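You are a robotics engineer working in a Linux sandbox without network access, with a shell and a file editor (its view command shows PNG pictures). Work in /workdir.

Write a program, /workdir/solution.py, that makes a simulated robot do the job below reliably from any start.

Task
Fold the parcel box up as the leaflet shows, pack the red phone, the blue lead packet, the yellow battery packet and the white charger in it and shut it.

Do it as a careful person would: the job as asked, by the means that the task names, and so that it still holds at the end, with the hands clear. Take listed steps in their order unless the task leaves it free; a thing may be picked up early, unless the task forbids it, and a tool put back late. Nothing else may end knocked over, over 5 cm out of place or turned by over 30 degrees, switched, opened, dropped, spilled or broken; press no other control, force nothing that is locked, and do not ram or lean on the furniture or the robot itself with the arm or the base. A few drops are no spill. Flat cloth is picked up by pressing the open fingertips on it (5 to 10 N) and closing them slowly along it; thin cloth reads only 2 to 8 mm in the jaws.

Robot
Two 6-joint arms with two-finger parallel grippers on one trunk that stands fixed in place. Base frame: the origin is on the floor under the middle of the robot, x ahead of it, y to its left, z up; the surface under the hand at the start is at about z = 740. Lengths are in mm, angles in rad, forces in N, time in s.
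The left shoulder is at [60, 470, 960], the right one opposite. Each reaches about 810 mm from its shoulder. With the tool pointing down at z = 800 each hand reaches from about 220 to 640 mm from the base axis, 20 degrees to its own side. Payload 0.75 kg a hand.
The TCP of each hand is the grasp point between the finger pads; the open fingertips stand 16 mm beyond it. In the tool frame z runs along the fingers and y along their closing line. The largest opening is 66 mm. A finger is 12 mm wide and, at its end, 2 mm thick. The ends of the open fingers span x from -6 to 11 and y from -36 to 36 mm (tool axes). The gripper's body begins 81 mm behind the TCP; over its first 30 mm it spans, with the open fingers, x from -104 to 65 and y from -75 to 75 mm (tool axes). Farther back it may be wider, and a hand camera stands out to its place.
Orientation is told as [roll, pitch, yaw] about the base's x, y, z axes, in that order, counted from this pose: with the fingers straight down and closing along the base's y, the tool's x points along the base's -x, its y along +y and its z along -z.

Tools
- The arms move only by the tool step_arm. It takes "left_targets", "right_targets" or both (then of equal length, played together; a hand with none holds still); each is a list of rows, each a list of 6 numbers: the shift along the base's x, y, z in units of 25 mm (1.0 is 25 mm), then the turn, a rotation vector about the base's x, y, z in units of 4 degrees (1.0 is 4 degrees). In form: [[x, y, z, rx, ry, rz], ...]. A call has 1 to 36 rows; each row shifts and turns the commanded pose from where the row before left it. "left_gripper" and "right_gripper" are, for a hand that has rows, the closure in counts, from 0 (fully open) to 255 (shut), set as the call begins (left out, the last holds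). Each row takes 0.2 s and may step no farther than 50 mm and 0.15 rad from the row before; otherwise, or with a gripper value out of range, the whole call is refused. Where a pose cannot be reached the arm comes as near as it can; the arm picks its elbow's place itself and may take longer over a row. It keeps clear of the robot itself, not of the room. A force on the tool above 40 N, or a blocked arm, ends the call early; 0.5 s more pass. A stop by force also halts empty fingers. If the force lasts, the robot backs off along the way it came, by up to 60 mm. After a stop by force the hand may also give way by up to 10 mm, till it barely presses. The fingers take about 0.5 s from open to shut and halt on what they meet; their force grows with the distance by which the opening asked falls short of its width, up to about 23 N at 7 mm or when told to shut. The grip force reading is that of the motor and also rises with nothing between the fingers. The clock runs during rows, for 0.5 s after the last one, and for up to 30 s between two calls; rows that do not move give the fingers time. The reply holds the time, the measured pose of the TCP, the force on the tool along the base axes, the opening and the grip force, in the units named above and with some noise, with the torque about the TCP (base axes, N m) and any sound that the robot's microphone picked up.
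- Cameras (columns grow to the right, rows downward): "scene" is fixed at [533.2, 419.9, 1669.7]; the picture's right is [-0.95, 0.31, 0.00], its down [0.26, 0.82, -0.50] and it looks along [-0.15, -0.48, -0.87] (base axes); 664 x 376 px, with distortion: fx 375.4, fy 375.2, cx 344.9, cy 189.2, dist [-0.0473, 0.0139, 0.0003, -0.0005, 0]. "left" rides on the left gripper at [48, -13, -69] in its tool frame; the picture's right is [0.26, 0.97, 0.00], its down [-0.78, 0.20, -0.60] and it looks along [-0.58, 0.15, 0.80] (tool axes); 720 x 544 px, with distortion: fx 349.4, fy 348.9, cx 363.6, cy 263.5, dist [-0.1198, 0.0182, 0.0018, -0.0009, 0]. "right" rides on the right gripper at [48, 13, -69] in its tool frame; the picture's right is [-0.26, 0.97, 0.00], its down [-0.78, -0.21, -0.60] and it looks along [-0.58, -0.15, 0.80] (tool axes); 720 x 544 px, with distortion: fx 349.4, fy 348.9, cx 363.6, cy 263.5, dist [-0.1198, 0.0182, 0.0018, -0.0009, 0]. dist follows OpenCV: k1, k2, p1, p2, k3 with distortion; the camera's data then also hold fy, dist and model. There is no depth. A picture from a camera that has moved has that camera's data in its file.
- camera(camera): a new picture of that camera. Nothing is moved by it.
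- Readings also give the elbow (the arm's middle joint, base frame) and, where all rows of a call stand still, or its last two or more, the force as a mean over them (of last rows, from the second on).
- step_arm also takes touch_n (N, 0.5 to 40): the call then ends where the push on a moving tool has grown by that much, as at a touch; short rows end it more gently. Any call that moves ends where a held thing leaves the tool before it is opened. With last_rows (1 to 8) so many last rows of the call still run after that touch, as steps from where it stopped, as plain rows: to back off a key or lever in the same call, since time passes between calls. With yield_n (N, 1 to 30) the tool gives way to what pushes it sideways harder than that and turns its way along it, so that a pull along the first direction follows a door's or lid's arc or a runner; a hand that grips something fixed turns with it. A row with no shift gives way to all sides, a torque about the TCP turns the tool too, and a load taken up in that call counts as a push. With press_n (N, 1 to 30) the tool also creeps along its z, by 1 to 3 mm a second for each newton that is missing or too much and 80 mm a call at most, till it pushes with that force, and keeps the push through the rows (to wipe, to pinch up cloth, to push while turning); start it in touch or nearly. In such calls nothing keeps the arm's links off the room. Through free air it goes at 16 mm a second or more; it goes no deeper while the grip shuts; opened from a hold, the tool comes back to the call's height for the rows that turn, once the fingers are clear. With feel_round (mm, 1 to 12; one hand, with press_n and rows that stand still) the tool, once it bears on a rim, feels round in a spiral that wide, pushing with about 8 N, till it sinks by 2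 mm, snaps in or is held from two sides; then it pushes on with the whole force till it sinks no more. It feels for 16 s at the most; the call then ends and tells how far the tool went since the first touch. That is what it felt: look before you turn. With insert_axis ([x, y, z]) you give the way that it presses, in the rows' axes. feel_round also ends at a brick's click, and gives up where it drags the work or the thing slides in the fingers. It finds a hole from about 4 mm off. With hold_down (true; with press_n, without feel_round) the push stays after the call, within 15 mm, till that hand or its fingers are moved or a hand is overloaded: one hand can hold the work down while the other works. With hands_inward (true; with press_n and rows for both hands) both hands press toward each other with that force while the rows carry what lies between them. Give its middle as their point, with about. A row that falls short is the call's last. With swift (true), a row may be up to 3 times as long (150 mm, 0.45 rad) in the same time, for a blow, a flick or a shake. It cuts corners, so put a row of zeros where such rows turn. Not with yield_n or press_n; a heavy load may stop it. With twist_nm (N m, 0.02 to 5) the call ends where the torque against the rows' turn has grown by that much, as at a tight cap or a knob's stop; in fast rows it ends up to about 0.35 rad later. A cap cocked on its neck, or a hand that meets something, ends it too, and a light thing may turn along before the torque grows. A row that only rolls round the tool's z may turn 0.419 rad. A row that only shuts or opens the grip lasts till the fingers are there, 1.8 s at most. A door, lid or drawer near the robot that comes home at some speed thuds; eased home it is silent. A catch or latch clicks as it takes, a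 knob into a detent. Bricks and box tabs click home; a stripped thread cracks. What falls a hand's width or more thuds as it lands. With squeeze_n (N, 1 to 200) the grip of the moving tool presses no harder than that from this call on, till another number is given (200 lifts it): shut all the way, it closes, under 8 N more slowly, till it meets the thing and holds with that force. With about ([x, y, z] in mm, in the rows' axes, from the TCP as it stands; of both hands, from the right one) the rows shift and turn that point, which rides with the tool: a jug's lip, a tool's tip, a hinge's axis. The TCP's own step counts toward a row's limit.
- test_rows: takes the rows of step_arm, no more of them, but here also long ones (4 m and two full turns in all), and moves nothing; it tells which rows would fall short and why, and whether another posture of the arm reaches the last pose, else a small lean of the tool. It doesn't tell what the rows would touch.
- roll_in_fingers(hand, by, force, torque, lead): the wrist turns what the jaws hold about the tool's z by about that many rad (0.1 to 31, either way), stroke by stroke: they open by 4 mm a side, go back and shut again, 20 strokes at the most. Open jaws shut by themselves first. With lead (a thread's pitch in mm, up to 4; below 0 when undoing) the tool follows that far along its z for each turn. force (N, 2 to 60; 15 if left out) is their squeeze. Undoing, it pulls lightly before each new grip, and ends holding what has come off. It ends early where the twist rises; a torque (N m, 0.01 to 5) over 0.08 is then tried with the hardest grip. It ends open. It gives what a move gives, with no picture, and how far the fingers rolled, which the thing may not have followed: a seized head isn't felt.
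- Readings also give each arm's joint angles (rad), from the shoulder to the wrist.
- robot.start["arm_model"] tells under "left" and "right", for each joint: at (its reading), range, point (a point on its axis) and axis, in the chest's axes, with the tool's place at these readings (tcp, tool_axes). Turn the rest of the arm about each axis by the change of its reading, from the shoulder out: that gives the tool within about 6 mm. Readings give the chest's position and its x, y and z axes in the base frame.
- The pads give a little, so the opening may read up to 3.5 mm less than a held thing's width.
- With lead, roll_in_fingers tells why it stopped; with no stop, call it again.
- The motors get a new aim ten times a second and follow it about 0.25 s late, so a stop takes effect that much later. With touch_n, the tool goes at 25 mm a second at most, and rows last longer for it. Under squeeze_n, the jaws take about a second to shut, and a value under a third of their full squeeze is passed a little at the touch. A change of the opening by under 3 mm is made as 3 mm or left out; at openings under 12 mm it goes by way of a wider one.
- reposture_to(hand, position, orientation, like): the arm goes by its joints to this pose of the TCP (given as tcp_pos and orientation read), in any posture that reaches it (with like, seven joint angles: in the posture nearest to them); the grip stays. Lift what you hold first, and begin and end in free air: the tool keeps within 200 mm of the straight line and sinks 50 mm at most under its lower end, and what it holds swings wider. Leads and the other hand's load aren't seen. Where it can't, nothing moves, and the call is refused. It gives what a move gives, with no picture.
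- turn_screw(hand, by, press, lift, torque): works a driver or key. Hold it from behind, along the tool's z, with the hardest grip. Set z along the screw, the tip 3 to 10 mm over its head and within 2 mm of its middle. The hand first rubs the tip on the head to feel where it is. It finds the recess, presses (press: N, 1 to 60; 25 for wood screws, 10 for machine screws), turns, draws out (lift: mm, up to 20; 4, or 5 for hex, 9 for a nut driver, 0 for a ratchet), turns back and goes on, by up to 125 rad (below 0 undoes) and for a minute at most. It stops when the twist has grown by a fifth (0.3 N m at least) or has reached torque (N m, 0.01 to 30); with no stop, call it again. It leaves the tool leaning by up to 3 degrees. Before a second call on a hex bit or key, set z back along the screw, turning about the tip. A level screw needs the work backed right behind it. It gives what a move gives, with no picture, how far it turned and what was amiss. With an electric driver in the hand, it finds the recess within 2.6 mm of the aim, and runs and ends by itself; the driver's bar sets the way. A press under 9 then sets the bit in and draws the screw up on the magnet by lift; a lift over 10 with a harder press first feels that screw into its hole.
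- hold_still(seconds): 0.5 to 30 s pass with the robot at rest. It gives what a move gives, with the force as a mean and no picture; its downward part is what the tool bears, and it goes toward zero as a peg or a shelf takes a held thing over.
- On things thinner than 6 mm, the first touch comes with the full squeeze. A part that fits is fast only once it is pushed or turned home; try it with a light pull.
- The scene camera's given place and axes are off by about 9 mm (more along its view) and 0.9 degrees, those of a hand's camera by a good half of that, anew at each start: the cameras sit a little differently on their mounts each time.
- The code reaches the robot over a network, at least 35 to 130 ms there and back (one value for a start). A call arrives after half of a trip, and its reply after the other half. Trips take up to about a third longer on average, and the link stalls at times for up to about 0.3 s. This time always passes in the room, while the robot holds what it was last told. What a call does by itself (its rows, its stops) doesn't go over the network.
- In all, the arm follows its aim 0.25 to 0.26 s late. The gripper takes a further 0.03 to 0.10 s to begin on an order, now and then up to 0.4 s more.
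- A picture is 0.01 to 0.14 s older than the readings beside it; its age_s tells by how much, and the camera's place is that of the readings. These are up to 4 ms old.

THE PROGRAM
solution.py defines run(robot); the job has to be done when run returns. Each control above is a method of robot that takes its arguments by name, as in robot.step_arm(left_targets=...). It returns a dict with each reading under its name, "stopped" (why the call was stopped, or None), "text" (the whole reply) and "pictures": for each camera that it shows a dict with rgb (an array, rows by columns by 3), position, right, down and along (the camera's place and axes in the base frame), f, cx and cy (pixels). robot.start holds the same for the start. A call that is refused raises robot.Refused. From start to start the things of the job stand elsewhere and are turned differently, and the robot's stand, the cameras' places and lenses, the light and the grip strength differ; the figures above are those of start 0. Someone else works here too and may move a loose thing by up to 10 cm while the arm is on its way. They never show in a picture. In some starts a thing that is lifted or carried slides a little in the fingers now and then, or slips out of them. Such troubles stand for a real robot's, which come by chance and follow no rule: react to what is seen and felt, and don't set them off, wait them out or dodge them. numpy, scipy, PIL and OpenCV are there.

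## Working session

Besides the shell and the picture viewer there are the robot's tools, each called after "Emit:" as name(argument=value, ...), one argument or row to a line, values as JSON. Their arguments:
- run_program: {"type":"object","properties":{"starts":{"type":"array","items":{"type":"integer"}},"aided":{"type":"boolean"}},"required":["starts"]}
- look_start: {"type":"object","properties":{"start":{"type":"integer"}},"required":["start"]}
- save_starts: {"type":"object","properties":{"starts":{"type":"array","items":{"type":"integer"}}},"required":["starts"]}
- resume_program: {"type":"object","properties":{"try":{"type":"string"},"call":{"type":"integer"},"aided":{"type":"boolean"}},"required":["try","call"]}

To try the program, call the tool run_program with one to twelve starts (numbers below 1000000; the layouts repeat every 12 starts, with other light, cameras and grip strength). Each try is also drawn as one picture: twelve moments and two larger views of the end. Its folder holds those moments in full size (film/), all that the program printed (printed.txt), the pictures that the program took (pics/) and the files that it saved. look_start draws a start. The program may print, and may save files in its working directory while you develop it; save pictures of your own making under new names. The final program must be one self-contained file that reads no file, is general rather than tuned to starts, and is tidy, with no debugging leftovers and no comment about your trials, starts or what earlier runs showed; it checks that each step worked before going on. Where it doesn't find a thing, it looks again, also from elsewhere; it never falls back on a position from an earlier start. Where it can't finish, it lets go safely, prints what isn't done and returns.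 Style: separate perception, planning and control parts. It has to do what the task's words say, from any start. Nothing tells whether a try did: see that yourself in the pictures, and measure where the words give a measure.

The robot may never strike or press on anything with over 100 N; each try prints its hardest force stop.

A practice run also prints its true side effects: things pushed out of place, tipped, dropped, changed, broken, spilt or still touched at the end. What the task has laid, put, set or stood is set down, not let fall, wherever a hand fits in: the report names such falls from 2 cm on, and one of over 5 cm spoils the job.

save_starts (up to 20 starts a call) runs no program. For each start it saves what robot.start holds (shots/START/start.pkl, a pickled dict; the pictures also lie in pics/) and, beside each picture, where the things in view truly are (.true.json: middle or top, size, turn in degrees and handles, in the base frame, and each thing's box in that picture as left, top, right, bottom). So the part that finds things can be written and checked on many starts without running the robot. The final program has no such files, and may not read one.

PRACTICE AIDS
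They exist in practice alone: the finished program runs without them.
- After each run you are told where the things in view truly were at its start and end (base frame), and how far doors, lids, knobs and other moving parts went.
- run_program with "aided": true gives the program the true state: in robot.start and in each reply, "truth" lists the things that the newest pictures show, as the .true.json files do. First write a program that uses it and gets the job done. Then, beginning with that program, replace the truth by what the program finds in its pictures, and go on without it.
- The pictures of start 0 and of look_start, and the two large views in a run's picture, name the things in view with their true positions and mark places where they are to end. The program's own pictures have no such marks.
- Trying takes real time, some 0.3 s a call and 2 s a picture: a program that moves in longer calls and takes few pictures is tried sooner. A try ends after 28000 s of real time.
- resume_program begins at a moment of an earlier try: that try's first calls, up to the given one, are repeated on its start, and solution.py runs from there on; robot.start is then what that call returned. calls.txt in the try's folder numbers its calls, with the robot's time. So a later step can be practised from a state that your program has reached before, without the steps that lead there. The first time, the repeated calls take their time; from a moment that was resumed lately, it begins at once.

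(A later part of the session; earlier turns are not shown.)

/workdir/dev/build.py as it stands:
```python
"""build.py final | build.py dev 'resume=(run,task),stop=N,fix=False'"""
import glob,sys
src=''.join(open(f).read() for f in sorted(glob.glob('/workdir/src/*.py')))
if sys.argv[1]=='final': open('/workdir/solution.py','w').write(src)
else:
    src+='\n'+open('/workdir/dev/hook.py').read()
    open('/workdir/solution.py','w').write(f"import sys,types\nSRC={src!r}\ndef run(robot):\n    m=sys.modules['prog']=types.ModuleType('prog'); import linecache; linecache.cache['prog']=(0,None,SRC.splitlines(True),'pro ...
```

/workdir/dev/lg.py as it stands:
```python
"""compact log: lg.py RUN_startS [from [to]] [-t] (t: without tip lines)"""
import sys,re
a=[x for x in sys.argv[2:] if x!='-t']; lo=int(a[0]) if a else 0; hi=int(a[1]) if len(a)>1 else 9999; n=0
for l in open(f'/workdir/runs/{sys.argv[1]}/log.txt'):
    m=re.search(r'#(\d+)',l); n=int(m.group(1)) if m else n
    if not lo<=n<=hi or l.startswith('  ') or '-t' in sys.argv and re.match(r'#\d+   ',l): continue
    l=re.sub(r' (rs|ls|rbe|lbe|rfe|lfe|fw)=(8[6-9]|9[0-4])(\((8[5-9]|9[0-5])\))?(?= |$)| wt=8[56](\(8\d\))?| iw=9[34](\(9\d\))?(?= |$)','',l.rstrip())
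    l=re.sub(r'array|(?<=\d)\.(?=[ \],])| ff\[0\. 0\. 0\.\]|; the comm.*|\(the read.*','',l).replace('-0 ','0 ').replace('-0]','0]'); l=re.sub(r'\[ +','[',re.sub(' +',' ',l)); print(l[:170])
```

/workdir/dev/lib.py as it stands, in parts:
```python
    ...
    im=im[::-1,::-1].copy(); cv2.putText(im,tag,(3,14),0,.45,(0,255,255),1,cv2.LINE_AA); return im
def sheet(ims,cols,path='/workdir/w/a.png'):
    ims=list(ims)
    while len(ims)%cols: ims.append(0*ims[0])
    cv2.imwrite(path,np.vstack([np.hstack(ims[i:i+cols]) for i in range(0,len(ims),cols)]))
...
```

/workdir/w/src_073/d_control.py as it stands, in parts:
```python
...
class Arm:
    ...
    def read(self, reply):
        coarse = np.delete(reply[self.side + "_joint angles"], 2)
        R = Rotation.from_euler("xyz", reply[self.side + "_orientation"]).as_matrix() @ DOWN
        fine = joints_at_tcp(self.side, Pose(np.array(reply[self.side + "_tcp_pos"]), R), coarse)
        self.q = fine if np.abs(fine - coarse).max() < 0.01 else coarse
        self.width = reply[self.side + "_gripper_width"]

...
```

View /workdir/runs/073_start34/film.png

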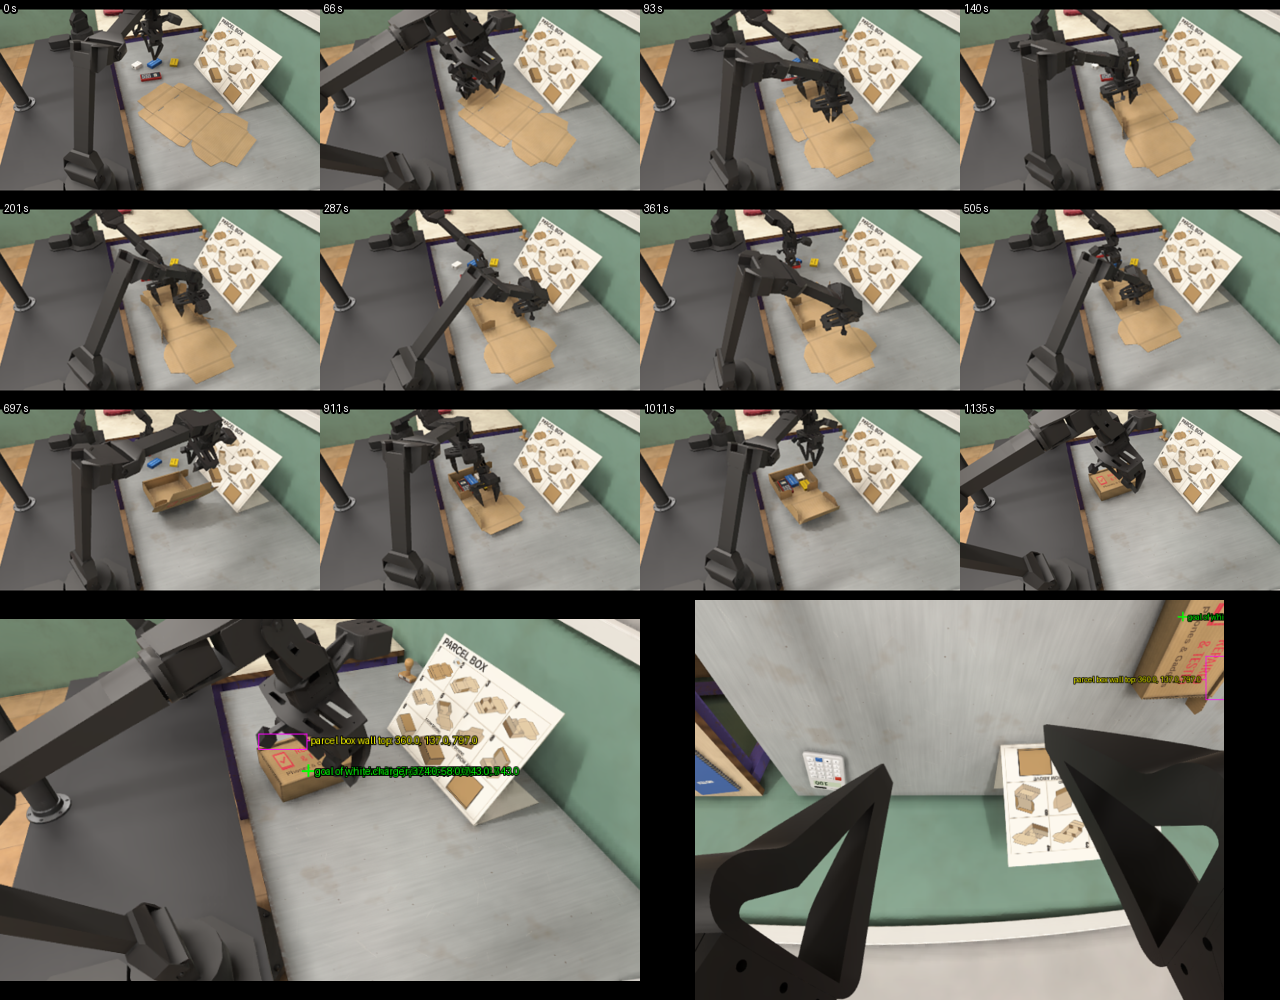

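```bash
cd /workdir; ls runs/073_start34 runs/073_start34/pics | head -30; head -c 1500 runs/073_start34/calls.txt; python dev/build.py dev 'most=10,calls=1000,stop=7'
```

```text
runs/073_start34:
calls.txt
film
film.png
pics
printed.txt
solution.py

runs/073_start34/pics:
000_left.json
000_left.png
000_right.json
000_right.png
000_scene.json
000_scene.png
003_right.json
003_right.png
005_right.json
005_right.png
008_right.json
008_right.png
010_left.json
010_left.png
013_left.json
013_left.png
015_left.json
015_left.png
018_left.json
018_left.png
022_left.json
1 8.1 s step_arm
2 8.2 s camera
3 12.3 s step_arm
4 12.4 s camera
5 20.4 s step_arm
6 20.4 s camera
7 24.5 s step_arm
8 24.6 s camera
9 27.5 s step_arm
10 27.6 s camera
11 32.0 s step_arm
12 32.0 s camera
13 36.4 s step_arm
14 36.5 s camera
15 61.0 s step_arm
16 64.2 s step_arm
17 64.3 s camera
18 66.1 s step_arm
19 67.9 s step_arm
20 72.4 s step_arm
21 72.5 s camera
22 74.2 s step_arm
23 75.8 s step_arm
24 79.0 s step_arm
25 80.2 s step_arm
26 83.2 s step_arm
27 86.2 s step_arm
28 86.3 s camera
29 91.1 s step_arm
30 91.2 s camera
31 93.0 s step_arm
32 94.8 s step_arm
33 96.8 s step_arm
34 96.8 s camera
35 98.4 s step_arm
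36 100.4 s step_arm
37 102.0 s step_arm
38 108.2 s step_arm
39 110.0 s step_arm
40 112.4 s step_arm
41 112.4 s camera
42 113.8 s step_arm
43 113.9 s camera
44 115.2 s step_arm
45 119.4 s step_arm
46 121.2 s step_arm
47 122.8 s step_arm
48 124.4 s step_arm
49 126.0 s step_arm
50 127.6 s step_arm
51 128.7 s step_arm
52 131.5 s step_arm
53 131.6 s camera
54 139.8 s step_arm
55 144.7 s step_arm
56 146.3 s step_arm
57 146.4 s camera
58 148.6 s step_arm
59 150.3 s step_arm
60 151.8 s step_arm
61 153.0 s step_arm
62 156.0 s step_arm
63 156.1 s camera
64 160.8 s step_arm
65 166.1 s step_arm
66 166.2 s camera
67 168.1 s step_arm
68 170.1 s step_arm
69 174.9 s step_arm
70 175.0 s camera
71 176.6 s step_arm
72 178.6 s step_arm
73 180.2 s step_arm
74 186.5 s step_arm
75 188.4 s step_arm
76 190.8 s step_arm
77 190.8 s camera
78 192.1 s step_arm
79 192.2 s camera
80 193.6
```

Emit:
run_program(
  starts=[24,29,34],
  aided=true,
)

```text
start 24: the program ran to its end; ended at 103 s after 33 calls; force stops 0; side effects: none; picture: runs/074_start24/film.png
truly, at the start (base frame, mm): parcel box middle [303.0, -151.0, 741.0], turned 115.0 degrees; red phone middle [639.0, 120.0, 748.0], turned 115.0 degrees; parcel box inside top [302.0, -152.0, 743.0], turned 115.0 degrees; blue lead packet middle [553.0, 205.0, 750.0], turned 30.0 degrees; yellow battery packet middle [612.0, -126.0, 748.0], turned -28.0 degrees; white charger middle [531.0, 45.0, 752.0], turned -153.0 degrees; parcel box front wall middle [402.0, -105.0, 741.0], turned to -0.0 degrees (shut 90.0, open 0.0); parcel box wall top middle [430.0, -92.0, 741.0], turned to -0.0 degrees (shut 90.0, open 0.0); parcel box right side middle [249.0, -35.0, 741.0], turned to 0.0 degrees (shut 90.0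, open 0.0); parcel box back wall middle [204.0, -198.0, 741.0], turned to -0.0 degrees (shut 90.0, open 0.0); parcel box left side middle [358.0, -268.0, 741.0], turned to 0.0 degrees (shut 90.0, open 0.0); parcel box inner wall middle [458.0, -79.0, 741.0], turned to -0.0 degrees (shut 90.0, open 0.0); parcel box right front ear middle [346.0, 11.0, 741.0], turned to -0.0 degrees (shut 90.0, open 0.0); parcel box left front ear middle [455.0, -223.0, 741.0], turned to -0.0 degrees (shut 90.0, open 0.0); parcel box right back ear middle [151.0, -80.0, 741.0], turned to 0.0 degrees (shut 90.0, open 0.0); parcel box left back ear middle [261.0, -314.0, 741.0], turned to 0.0 degrees (shut 90.0, open 0.0)
truly, at the end (base frame, mm): parcel box middle [303.0, -151.0, 741.0], turned 115.0 degrees; red phone middle [640.0, 116.0, 748.0], turned 100.0 degrees; parcel box inside top [302.0, -152.0, 743.0], turned 115.0 degrees; blue lead packet middle [553.0, 205.0, 750.0], turned 30.0 degrees; yellow battery packet middle [612.0, -126.0, 748.0], turned -28.0 degrees; white charger middle [531.0, 45.0, 752.0], turned -153.0 degrees; parcel box left back ear middle [261.0, -314.0, 741.0], turned to 0.0 degrees (shut 90.0, open 0.0); parcel box left side middle [358.0, -268.0, 741.0], turned to 0.0 degrees (shut 90.0, open 0.0); parcel box left lid wing middle [157.0, -350.0, 741.0], turned to 0.0 degrees (shut 90.0, open 0.0); box leaflet middle [605.0, -436.0, 873.0], turned -131.0 degrees
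truly, parts that move: parcel box front wall turns from 90 (shut) to 0 (open) degrees: -0 at the start, -0 to -0 on the way, -0 at the end; parcel box wall top turns from 90 (shut) to 0 (open) degrees: -0 at the start, -0 to -0 on the way, -0 at the end; parcel box right side turns from 90 (shut) to 0 (open) degrees: 0 at the start, 0 to 0 on the way, 0 at the end; parcel box back wall turns from 90 (shut) to 0 (open) degrees: -0 at the start, -0 to -0 on the way, -0 at the end; parcel box left side turns from 90 (shut) to 0 (open) degrees: 0 at the start, 0 to 0 on the way, 0 at the end; parcel box inner wall turns from 90 (shut) to 0 (open) degrees: -0 at the start, -0 to -0 on the way, -0 at the end; parcel box right front ear turns from 90 (shut) to 0 (open) degrees: -0 at the start, -0 to -0 on the way, -0 at the end; parcel box left front ear turns from 90 (shut) to 0 (open) degrees: -0 at the start, -0 to -0 on the way, -0 at the end
Trying again: no hand can take the red phone.
Trying again: no hand can take the red phone.
Trying again: no hand can take the red phone.
Trying again: no hand can take the red phone.
Trying again: no hand can take the red phone.
FAILED in 1 Trouble('could not fold up the right side')

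start 29: the program ran to its end; ended at 569 s after 237 calls; force stops 0; side effects: none; picture: runs/074_start29/film.png
truly, at the start (base frame, mm): parcel box middle [348.0, -112.0, 741.0], turned -169.0 degrees; red phone middle [316.0, 163.0, 748.0], turned -101.0 degrees; parcel box inside top [348.0, -114.0, 743.0], turned -169.0 degrees; blue lead packet middle [278.0, 288.0, 750.0], turned 45.0 degrees; yellow battery packet middle [455.0, 115.0, 748.0], turned 37.0 degrees; white charger middle [397.0, 389.0, 752.0], turned -83.0 degrees; parcel box front wall middle [327.0, -5.0, 741.0], turned to -0.0 degrees (shut 90.0, open 0.0); parcel box wall top middle [321.0, 25.0, 741.0], turned to -0.0 degrees (shut 90.0, open 0.0); parcel box left side middle [475.0, -88.0, 741.0], turned to 0.0 degrees (shut 90.0, open 0.0); parcel box right side middle [221.0, -137.0, 741.0], turned to 0.0 degrees (shut 90.0, open 0.0); parcel box back wall middle [368.0, -220.0, 741.0], turned to -0.0 degrees (shut 90.0, open 0.0); parcel box inner wall middle [316.0, 55.0, 741.0], turned to -0.0 degrees (shut 90.0, open 0.0); parcel box left front ear middle [454.0, 18.0, 741.0], turned to -0.0 degrees (shut 90.0, open 0.0); parcel box right front ear middle [201.0, -31.0, 741.0], turned to -0.0 degrees (shut 90.0, open 0.0); parcel box left back ear middle [495.0, -194.0, 741.0], turned to 0.0 degrees (shut 90.0, open 0.0); parcel box right back ear middle [241.0, -242.0, 741.0], turned to 0.0 degrees (shut 90.0, open 0.0)
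truly, at the end (base frame, mm): parcel box middle [356.0, -88.0, 742.0], turned -174.0 degrees; red phone middle [436.0, 282.0, 748.0], turned -90.0 degrees; parcel box inside top [356.0, -89.0, 743.0], turned -174.0 degrees; blue lead packet middle [278.0, 288.0, 750.0], turned 45.0 degrees; yellow battery packet middle [463.0, 164.0, 748.0], turned 58.0 degrees; white charger middle [397.0, 389.0, 752.0], turned -83.0 degrees; parcel box right lid wing middle [263.0, -316.0, 742.0], turned to 0.3 degrees (shut 90.0, open 0.0); parcel box lid flap middle [391.0, -398.0, 742.0], turned to 0.1 degrees (shut 90.0, open 0.0); parcel box lid middle [380.0, -299.0, 741.0], turned to -0.0 degrees (shut 90.0, open 0.0); parcel box right back ear middle [293.0, -175.0, 769.0], turned to 87.0 degrees (shut 90.0, open 0.0)
truly, parts that move: parcel box front wall turns from 90 (shut) to 0 (open) degrees: -0 at the start, -0.1 to 0.1 on the way, -0 at the end; parcel box wall top turns from 90 (shut) to 0 (open) degrees: -0 at the start, -0.1 to 0.6 on the way, 0.3 at the end; parcel box left side turns from 90 (shut) to 0 (open) degrees: 0 at the start, 0 to 158.6 on the way, 91.9 at the end; parcel box right side turns from 90 (shut) to 0 (open) degrees: 0 at the start, 0 to 151.5 on the way, 89.8 at the end; parcel box back wall turns from 90 (shut) to 0 (open) degrees: -0 at the start, -0.3 to 0.3 on the way, 0 at the end; parcel box inner wall turns from 90 (shut) to 0 (open) degrees: -0 at the start, -0 to 0.2 on the way, 0.1 at the end; parcel box left front ear turns from 90 (shut) to 0 (open) degrees: -0 at the start, -70 to 155.3 on the way, 90.1 at the end; parcel box right front ear turns from 90 (shut) to 0 (open) degrees: -0 at the start, -46.7 to 156.5 on the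 way, 89.1 at the end
Trying again: the red phone has been moved.
DONE

start 34: the program ran to its end; ended at 515 s after 210 calls; force stops 0; side effects: none; picture: runs/074_start34/film.png
truly, at the start (base frame, mm): parcel box middle [449.0, -155.0, 741.0], turned -150.0 degrees; red phone middle [376.0, 125.0, 748.0], turned -96.0 degrees; parcel box inside top [450.0, -157.0, 743.0], turned -150.0 degrees; blue lead packet middle [428.0, 242.0, 750.0], turned -59.0 degrees; yellow battery packet middle [541.0, 215.0, 748.0], turned 153.0 degrees; white charger middle [325.0, 251.0, 752.0], turned -58.0 degrees; parcel box front wall middle [394.0, -61.0, 741.0], turned to -0.0 degrees (shut 90.0, open 0.0); parcel box wall top middle [379.0, -34.0, 741.0], turned to -0.0 degrees (shut 90.0, open 0.0); parcel box right front ear middle [283.0, -126.0, 741.0], turned to -0.0 degrees (shut 90.0, open 0.0); parcel box inner wall middle [364.0, -8.0, 741.0], turned to -0.0 degrees (shut 90.0, open 0.0); parcel box right side middle [337.0, -220.0, 741.0], turned to 0.0 degrees (shut 90.0, open 0.0); parcel box left front ear middle [507.0, 2.0, 741.0], turned to -0.0 degrees (shut 90.0, open 0.0); parcel box left side middle [561.0, -91.0, 741.0], turned to 0.0 degrees (shut 90.0, open 0.0); parcel box back wall middle [503.0, -250.0, 741.0], turned to -0.0 degrees (shut 90.0, open 0.0); parcel box right back ear middle [391.0, -313.0, 741.0], turned to 0.0 degrees (shut 90.0, open 0.0); parcel box left back ear middle [614.0, -184.0, 741.0], turned to 0.0 degrees (shut 90.0, open 0.0)
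truly, at the end (base frame, mm): parcel box middle [432.0, -27.0, 741.0], turned -172.0 degrees; red phone middle [321.0, 366.0, 748.0], turned -59.0 degrees; parcel box inside top [432.0, -28.0, 743.0], turned -172.0 degrees; blue lead packet middle [428.0, 242.0, 750.0], turned -59.0 degrees; yellow battery packet middle [541.0, 215.0, 748.0], turned 153.0 degrees; white charger middle [325.0, 251.0, 752.0], turned -58.0 degrees; parcel box right lid wing middle [346.0, -258.0, 742.0], turned to 0.4 degrees (shut 90.0, open 0.0); parcel box lid flap middle [476.0, -336.0, 742.0], turned to 0.5 degrees (shut 90.0, open 0.0)
truly, parts that move: parcel box front wall turns from 90 (shut) to 0 (open) degrees: -0 at the start, -0 to 0.5 on the way, 0 at the end; parcel box wall top turns from 90 (shut) to 0 (open) degrees: -0 at the start, -0.1 to 0.3 on the way, 0.2 at the end; parcel box right front ear turns from 90 (shut) to 0 (open) degrees: -0 at the start, -39.2 to 157.3 on the way, 89.4 at the end; parcel box inner wall turns from 90 (shut) to 0 (open) degrees: -0 at the start, -0 to 0.1 on the way, 0 at the end; parcel box right side turns from 90 (shut) to 0 (open) degrees: 0 at the start, 0 to 149.6 on the way, 88.4 at the end; parcel box left front ear turns from 90 (shut) to 0 (open) degrees: -0 at the start, -68.8 to 156 on the way, 90.5 at the end; parcel box left side turns from 90 (shut) to 0 (open) degrees: 0 at the start, 0 to 158.4 on the way, 90.5 at the end; parcel box back wall turns from 90 (shut) to 0 (open) degrees: -0 at the start, -1 to 0.5 on the way, -0 at the end
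Trying again: the fingers missed the red phone.
Trying again: the red phone is no longer where it was.
DONE
```

```bash
cd /workdir; grep "==" runs/074_start34/log.txt | tr '\n' ' '; echo; ls runs/073_start34/pics/*.png | sed 's/.*\///;s/.png//' | tr '\n' ' ' | cut -c1-900; echo; grep camera runs/073_start34/calls.txt | awk '{printf "%s@%s ",$1,$2}' | cut -c1-900; cat runs/073_start34/pics/003_right.json | head -c 600; python dev/lg.py 074_start34 2 7 | cut -c1-150 | grep -v "^#[0-9]*   [lr]"
```

```text
== 0 find the box and the things #0 t0 == 1 fold up the right side #14 t51 == 2 fold up the left side #53 t136 == 3 turn in the right back ear #92 t225 == 4 turn in the left back ear #107 t273 == 5 turn in the right front ear #116 t302 == 6 turn in the left front ear #132 t344 == end #207 t524 
000_left 000_right 000_scene 003_right 005_right 008_right 010_left 013_left 015_left 018_left 022_left 028_right 037_left 039_left 044_right 053_right 055_right 068_right 073_right 080_right 084_left 089_right 098_right 100_right 118_right 123_left 128_right 136_right 139_right 141_right 149_right 151_right 155_right 159_left 167_left 170_left 173_left 183_left 185_left 186_left 188_left 191_left 194_right 199_right 202_right 206_left 208_left 217_left 219_left 221_left 224_left 226_left 228_left 230_left 232_left 233_left 235_left 237_left 239_left 242_right 246_left 254_left 256_left 262_left 267_right 271_left 277_left 281_right 285_left 298_right 308_left 310_left 315_right 322_right 324_right 332_right 335_left 342_left 347_left 349_left 355_left 361_left 364_right 370_right 372_right 377_right 380_left 387_left 392_left 394_left 401_left 406_left 409_right 415_right 419_left 424_r

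2@8.2 4@12.4 6@20.4 8@24.6 10@27.6 12@32.0 14@36.5 17@64.3 21@72.5 28@86.3 30@91.2 34@96.8 41@112.4 43@113.9 53@131.6 57@146.4 63@156.1 66@166.2 70@175.0 77@190.8 79@192.2 95@219.3 99@231.6 103@241.0 110@265.2 112@270.0 114@274.1 121@297.6 123@301.5 126@308.2 130@313.5 137@337.1 139@341.2 142@353.8 151@370.4 153@374.8 154@375.3 156@380.0 158@383.0 161@392.5 166@402.6 168@405.6 172@413.6 174@416.4 182@442.6 184@446.8 186@449.2 188@452.5 190@455.7 192@458.2 194@462.0 196@465.8 197@466.5 199@469.4 201@472.4 203@475.0 205@477.4 209@488.8 216@505.1 218@506.3 224@522.9 228@534.5 232@544.8 238@560.4 241@566.3 245@577.7 257@601.8 267@622.5 269@627.4 273@634.8 280@650.6 282@653.0 289@680.3 292@692.3 298@706.1 303@714.4 305@719.7 311@732.0 316@740.3 319@751.2 325@761.2 327@763.7 332@771.6 334@776.4 341@792.6 346@801.1 348@806.8 354@817.8 359@826.5 362@841.2 368@851.7 371@864.7 376@875.1 383@890.6 
{"position": [498.2, -112.4, 1082.8], "right": [-0.2589, -0.9659, -0.0001], "down": [-0.774, 0.2074, 0.5982], "along": [-0.5778, 0.1549, -0.8014], "f": 349.4, "cx": 363.6, "cy": 263.5, "fy": 348.9, "dist": [-0.1198, 0.0182, 0.0018, -0.0009, 0], "model": "radial", "age_s": 0.027}
```

```bash
cd /workdir; cat > dev/pics.py <<'EOF'
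"""python dev/pics.py RUN first last [cols]: contact sheet of the program's pictures number first..last"""
import sys,glob,cv2,numpy as np
run,a,b=sys.argv[1],int(sys.argv[2]),int(sys.argv[3]); cols=int(sys.argv[4]) if len(sys.argv)>4 else 5
fs=sorted(f for f in glob.glob(f'/workdir/runs/{run}/pics/*.png') if not f.split('/')[-1].startswith('000'))
calls=[l.split() for l in open(f'/workdir/runs/{run}/calls.txt') if 'camera' in l]
ims=[]
for k,(f,c) in enumerate(zip(fs,calls)):
    if a<=int(c[0])<=b:
        im=cv2.imread(f)[::-1,::-1]; im=cv2.resize((255*(im/255)**.8).astype('u1'),None,fx=2.5/cols,fy=2.5/cols,interpolation=cv2.INTER_AREA)
        cv2.putText(im,f"#{c[0]} {f.split('/')[-1][:-4]}",(3,14),0,.45,(0,255,255),1,cv2.LINE_AA); ims.append(im)
while len(ims)%cols: ims.append(0*ims[0])
cv2.imwrite('/workdir/w/a.png',np.vstack([np.hstack(ims[i:i+cols]) for i in range(0,len(ims),cols)]))
EOF
python dev/pics.py 073_start34 136 206 6; python - <<'EOF'
import re
L=open('/workdir/runs/074_start34/log.txt').read().split('\n')
on=False
for l in L:
    if l.startswith('== 2'): on=True
    if on and (not re.match(r'#\d+   [lr]',l)): print(l[:170])
EOF
```

```text
== 2 fold up the left side #53 t136
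#57 look r ok d[ 1. -1.  0.] rs=88 rbe=-18 rfe=-18
#59 hold [('right', 'base', 0, 0, 270, 0, 0)] [ 431. -133.  188.]
#63 look r ok d[ 1. -1. -1.] rs=88 rbe=-18 rfe=-18
#63 drag [('right', 'base', 0, 0, 270, 0, 0)] [ 431. -133.  188.] [ 428. -160.  188.] got [ 431. -161.  188.]
#66 look l ok d[ 1. -3. -1.] rs=88 rbe=-18 rfe=-18
#68 hold [('left', 'base', 18, -68.0, 90.0, 33, 0)] [ 431. -163.  188.]
#70 look r ok d[ 0. -4. -1.] rs=88 rfe=-18
#77 look r ok d[ 1. -5. -1.] rs=88 rfe=-18 ls=12
#79 look r ok d[ 1. -4. -1.] rs=88 rfe=-18 ls=12
#92 look r ok d[-0. -4. -1.] rs=88 rbe=-18(-21) rfe=-18 ls=90 lbe=-33 lfe=-33(-20?)
== 3 turn in the right back ear #92 t225
#95 look l ok d[-0. -3. -1.] rs=88 rfe=-18 ls=90 lbe=-33 lfe=-33
#97 hold [('left', 'front wall', 0, -108, 90, 30, 0)] [ 424. -165.  186.]
#100 look r ok d[ 1. -2. -1.] rs=88 rbe=-18 rfe=-18 ls=90 lfe=-33
#107 look r ok d[ 0. -4. -1.] rs=88 rbe=91 rfe=-18 ls=89 lfe=-33
== 4 turn in the left back ear #107 t273
#107 hold [('left', 'front wall', 0, -108, 90, 30, 0)] [ 424. -166.  186.]
#109 look r ok d[ 1. -3. -1.] rs=88 rfe=-18 ls=89 lbe=-33 lfe=-33
#116 look r ok d[ 1. -2. -1.] rs=88 rbe=91 rfe=-18 ls=90 lbe=89 lfe=-33
== 5 turn in the right front ear #116 t302
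#119 look r ok d[ 0. -2. -1.] rs=88 rbe=91 rfe=-18 lbe=89 lfe=-33
#121 hold [('right', 'back wall', 0, 108, -90, 30, 0)] [ 424. -164.  186.]
#123 look l ok d[-0. -3. -0.] rs=88 rbe=91 rfe=-18 ls=90 lbe=89
#130 look l ok d[ 1. -4. -0.] rs=89 rbe=91 rfe=90(89?) ls=90 lbe=89
#132 look l ok d[ 1. -3. -0.] rs=89 rbe=91 rfe=90 ls=90 lbe=89
== 6 turn in the left front ear #132 t344
#135 find_on_table ('red phone', True, array([376., 123.,  84.]), None, ([376.0, 125.0, 748.0], -96.0, 0))
#138 TROUBLE the fingers missed the red phone
#140 look l ok d[-0. -3. -0.] rbe=91 ls=90 lbe=89
#141 look l ok d[-0. -3. -0.] rbe=91 ls=90 lbe=89
#143 look l ok d[ 1. -3. -0.] rbe=91 ls=90 lbe=89
#145 look l ok d[ 0. -3. -1.] rs=89 rbe=91 ls=90 lbe=89 lfe=-33(-7)
#147 find_on_table ('red phone', False, array([376., 123.,  84.]), None, ([302.0, 180.0, 748.0], -92.0, 0))
#147 TROUBLE the red phone is no longer where it was
#148 look l ok d[ 1. -3. -0.] rbe=91 ls=90 lbe=89
#149 look l ok d[ 1. -3. -0.] rbe=91 ls=90 lbe=89
#151 look l ok d[-0. -2. -1.] rbe=91 rfe=90 lbe=89
#153 look l ok d[ 0. -3. -1.] rs=89 rbe=91 ls=90 lbe=89 lfe=-33(-3)
#155 find_in_box ('red phone', False, None, None, ([302.0, 180.0, 748.0], -92.0, 0))
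#155 find_on_table ('red phone', True, array([303., 178.,  88.]), None, ([302.0, 180.0, 748.0], -92.0, 0))
#157 find_on_table ('red phone', True, array([300., 177.,  87.]), None, ([302.0, 180.0, 748.0], -92.0, 0))
#169 look r ok d[ 0. -3. -1.] rs=89 rbe=91 rfe=90 ls=90 lbe=89 lfe=-33(-3)
#171 hold [('right', 'base', 0, 0, 270, 0, 0)] [ 426. -163.  186.]
#174 look r ok d[ 0. -2. -0.] rs=88 rbe=90 rfe=89 ls=89 lbe=88 lfe=-33(-3)
#174 drag [('right', 'base', 0, 0, 270, 0, 0)] [ 426. -163.  186.] [428. -25. 186.] got [431. -29. 188.]
#176 look r ok d[ 0. -2. -0.] rs=88 rbe=90 rfe=89 ls=89 lbe=88
#178 hold [('right', 'back wall', 0, 108, -90, 30, 0)] [431. -29. 188.]
#180 look l BAD d[-1. -2. -0.] rs=88 rbe=90 ls=89 lbe=88 lfe=-33(-3)
#182 look l ok d[ 0. -3. -0.] rs=88 rbe=90 rfe=89 ls=89 lbe=88
#190 look l ok d[ 0. -3. -0.] rs=88 rbe=90 ls=90 lbe=88 lfe=-30(89?)
#192 look l ok d[ 0. -2. -0.] rs=88 rbe=90 rfe=89 ls=90 lbe=88
#192 hold [('right', 'back wall', 0, 108, -90, 30, 0)] [432. -29. 188.]
#194 look l ok d[ 0. -2. -0.] rs=88 rbe=90 ls=90 lbe=88 lfe=-30
#201 look l ok d[-0. -2. -0.] rs=88 rbe=90 ls=90 lbe=88 lfe=90(89?)
#203 look l ok d[-0. -2. -0.] rs=88 rbe=90 rfe=89 ls=90 lbe=88 lfe=90(89?)
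#205 look l ok d[ 0. -2. -0.] rs=88 rbe=90 rfe=89 ls=90 lbe=88 lfe=90(89?)
#207 look l ok d[ 0. -2. -0.] rs=88 rbe=90 rfe=89 ls=90 lbe=88 lfe=90
== end #207 t524
```

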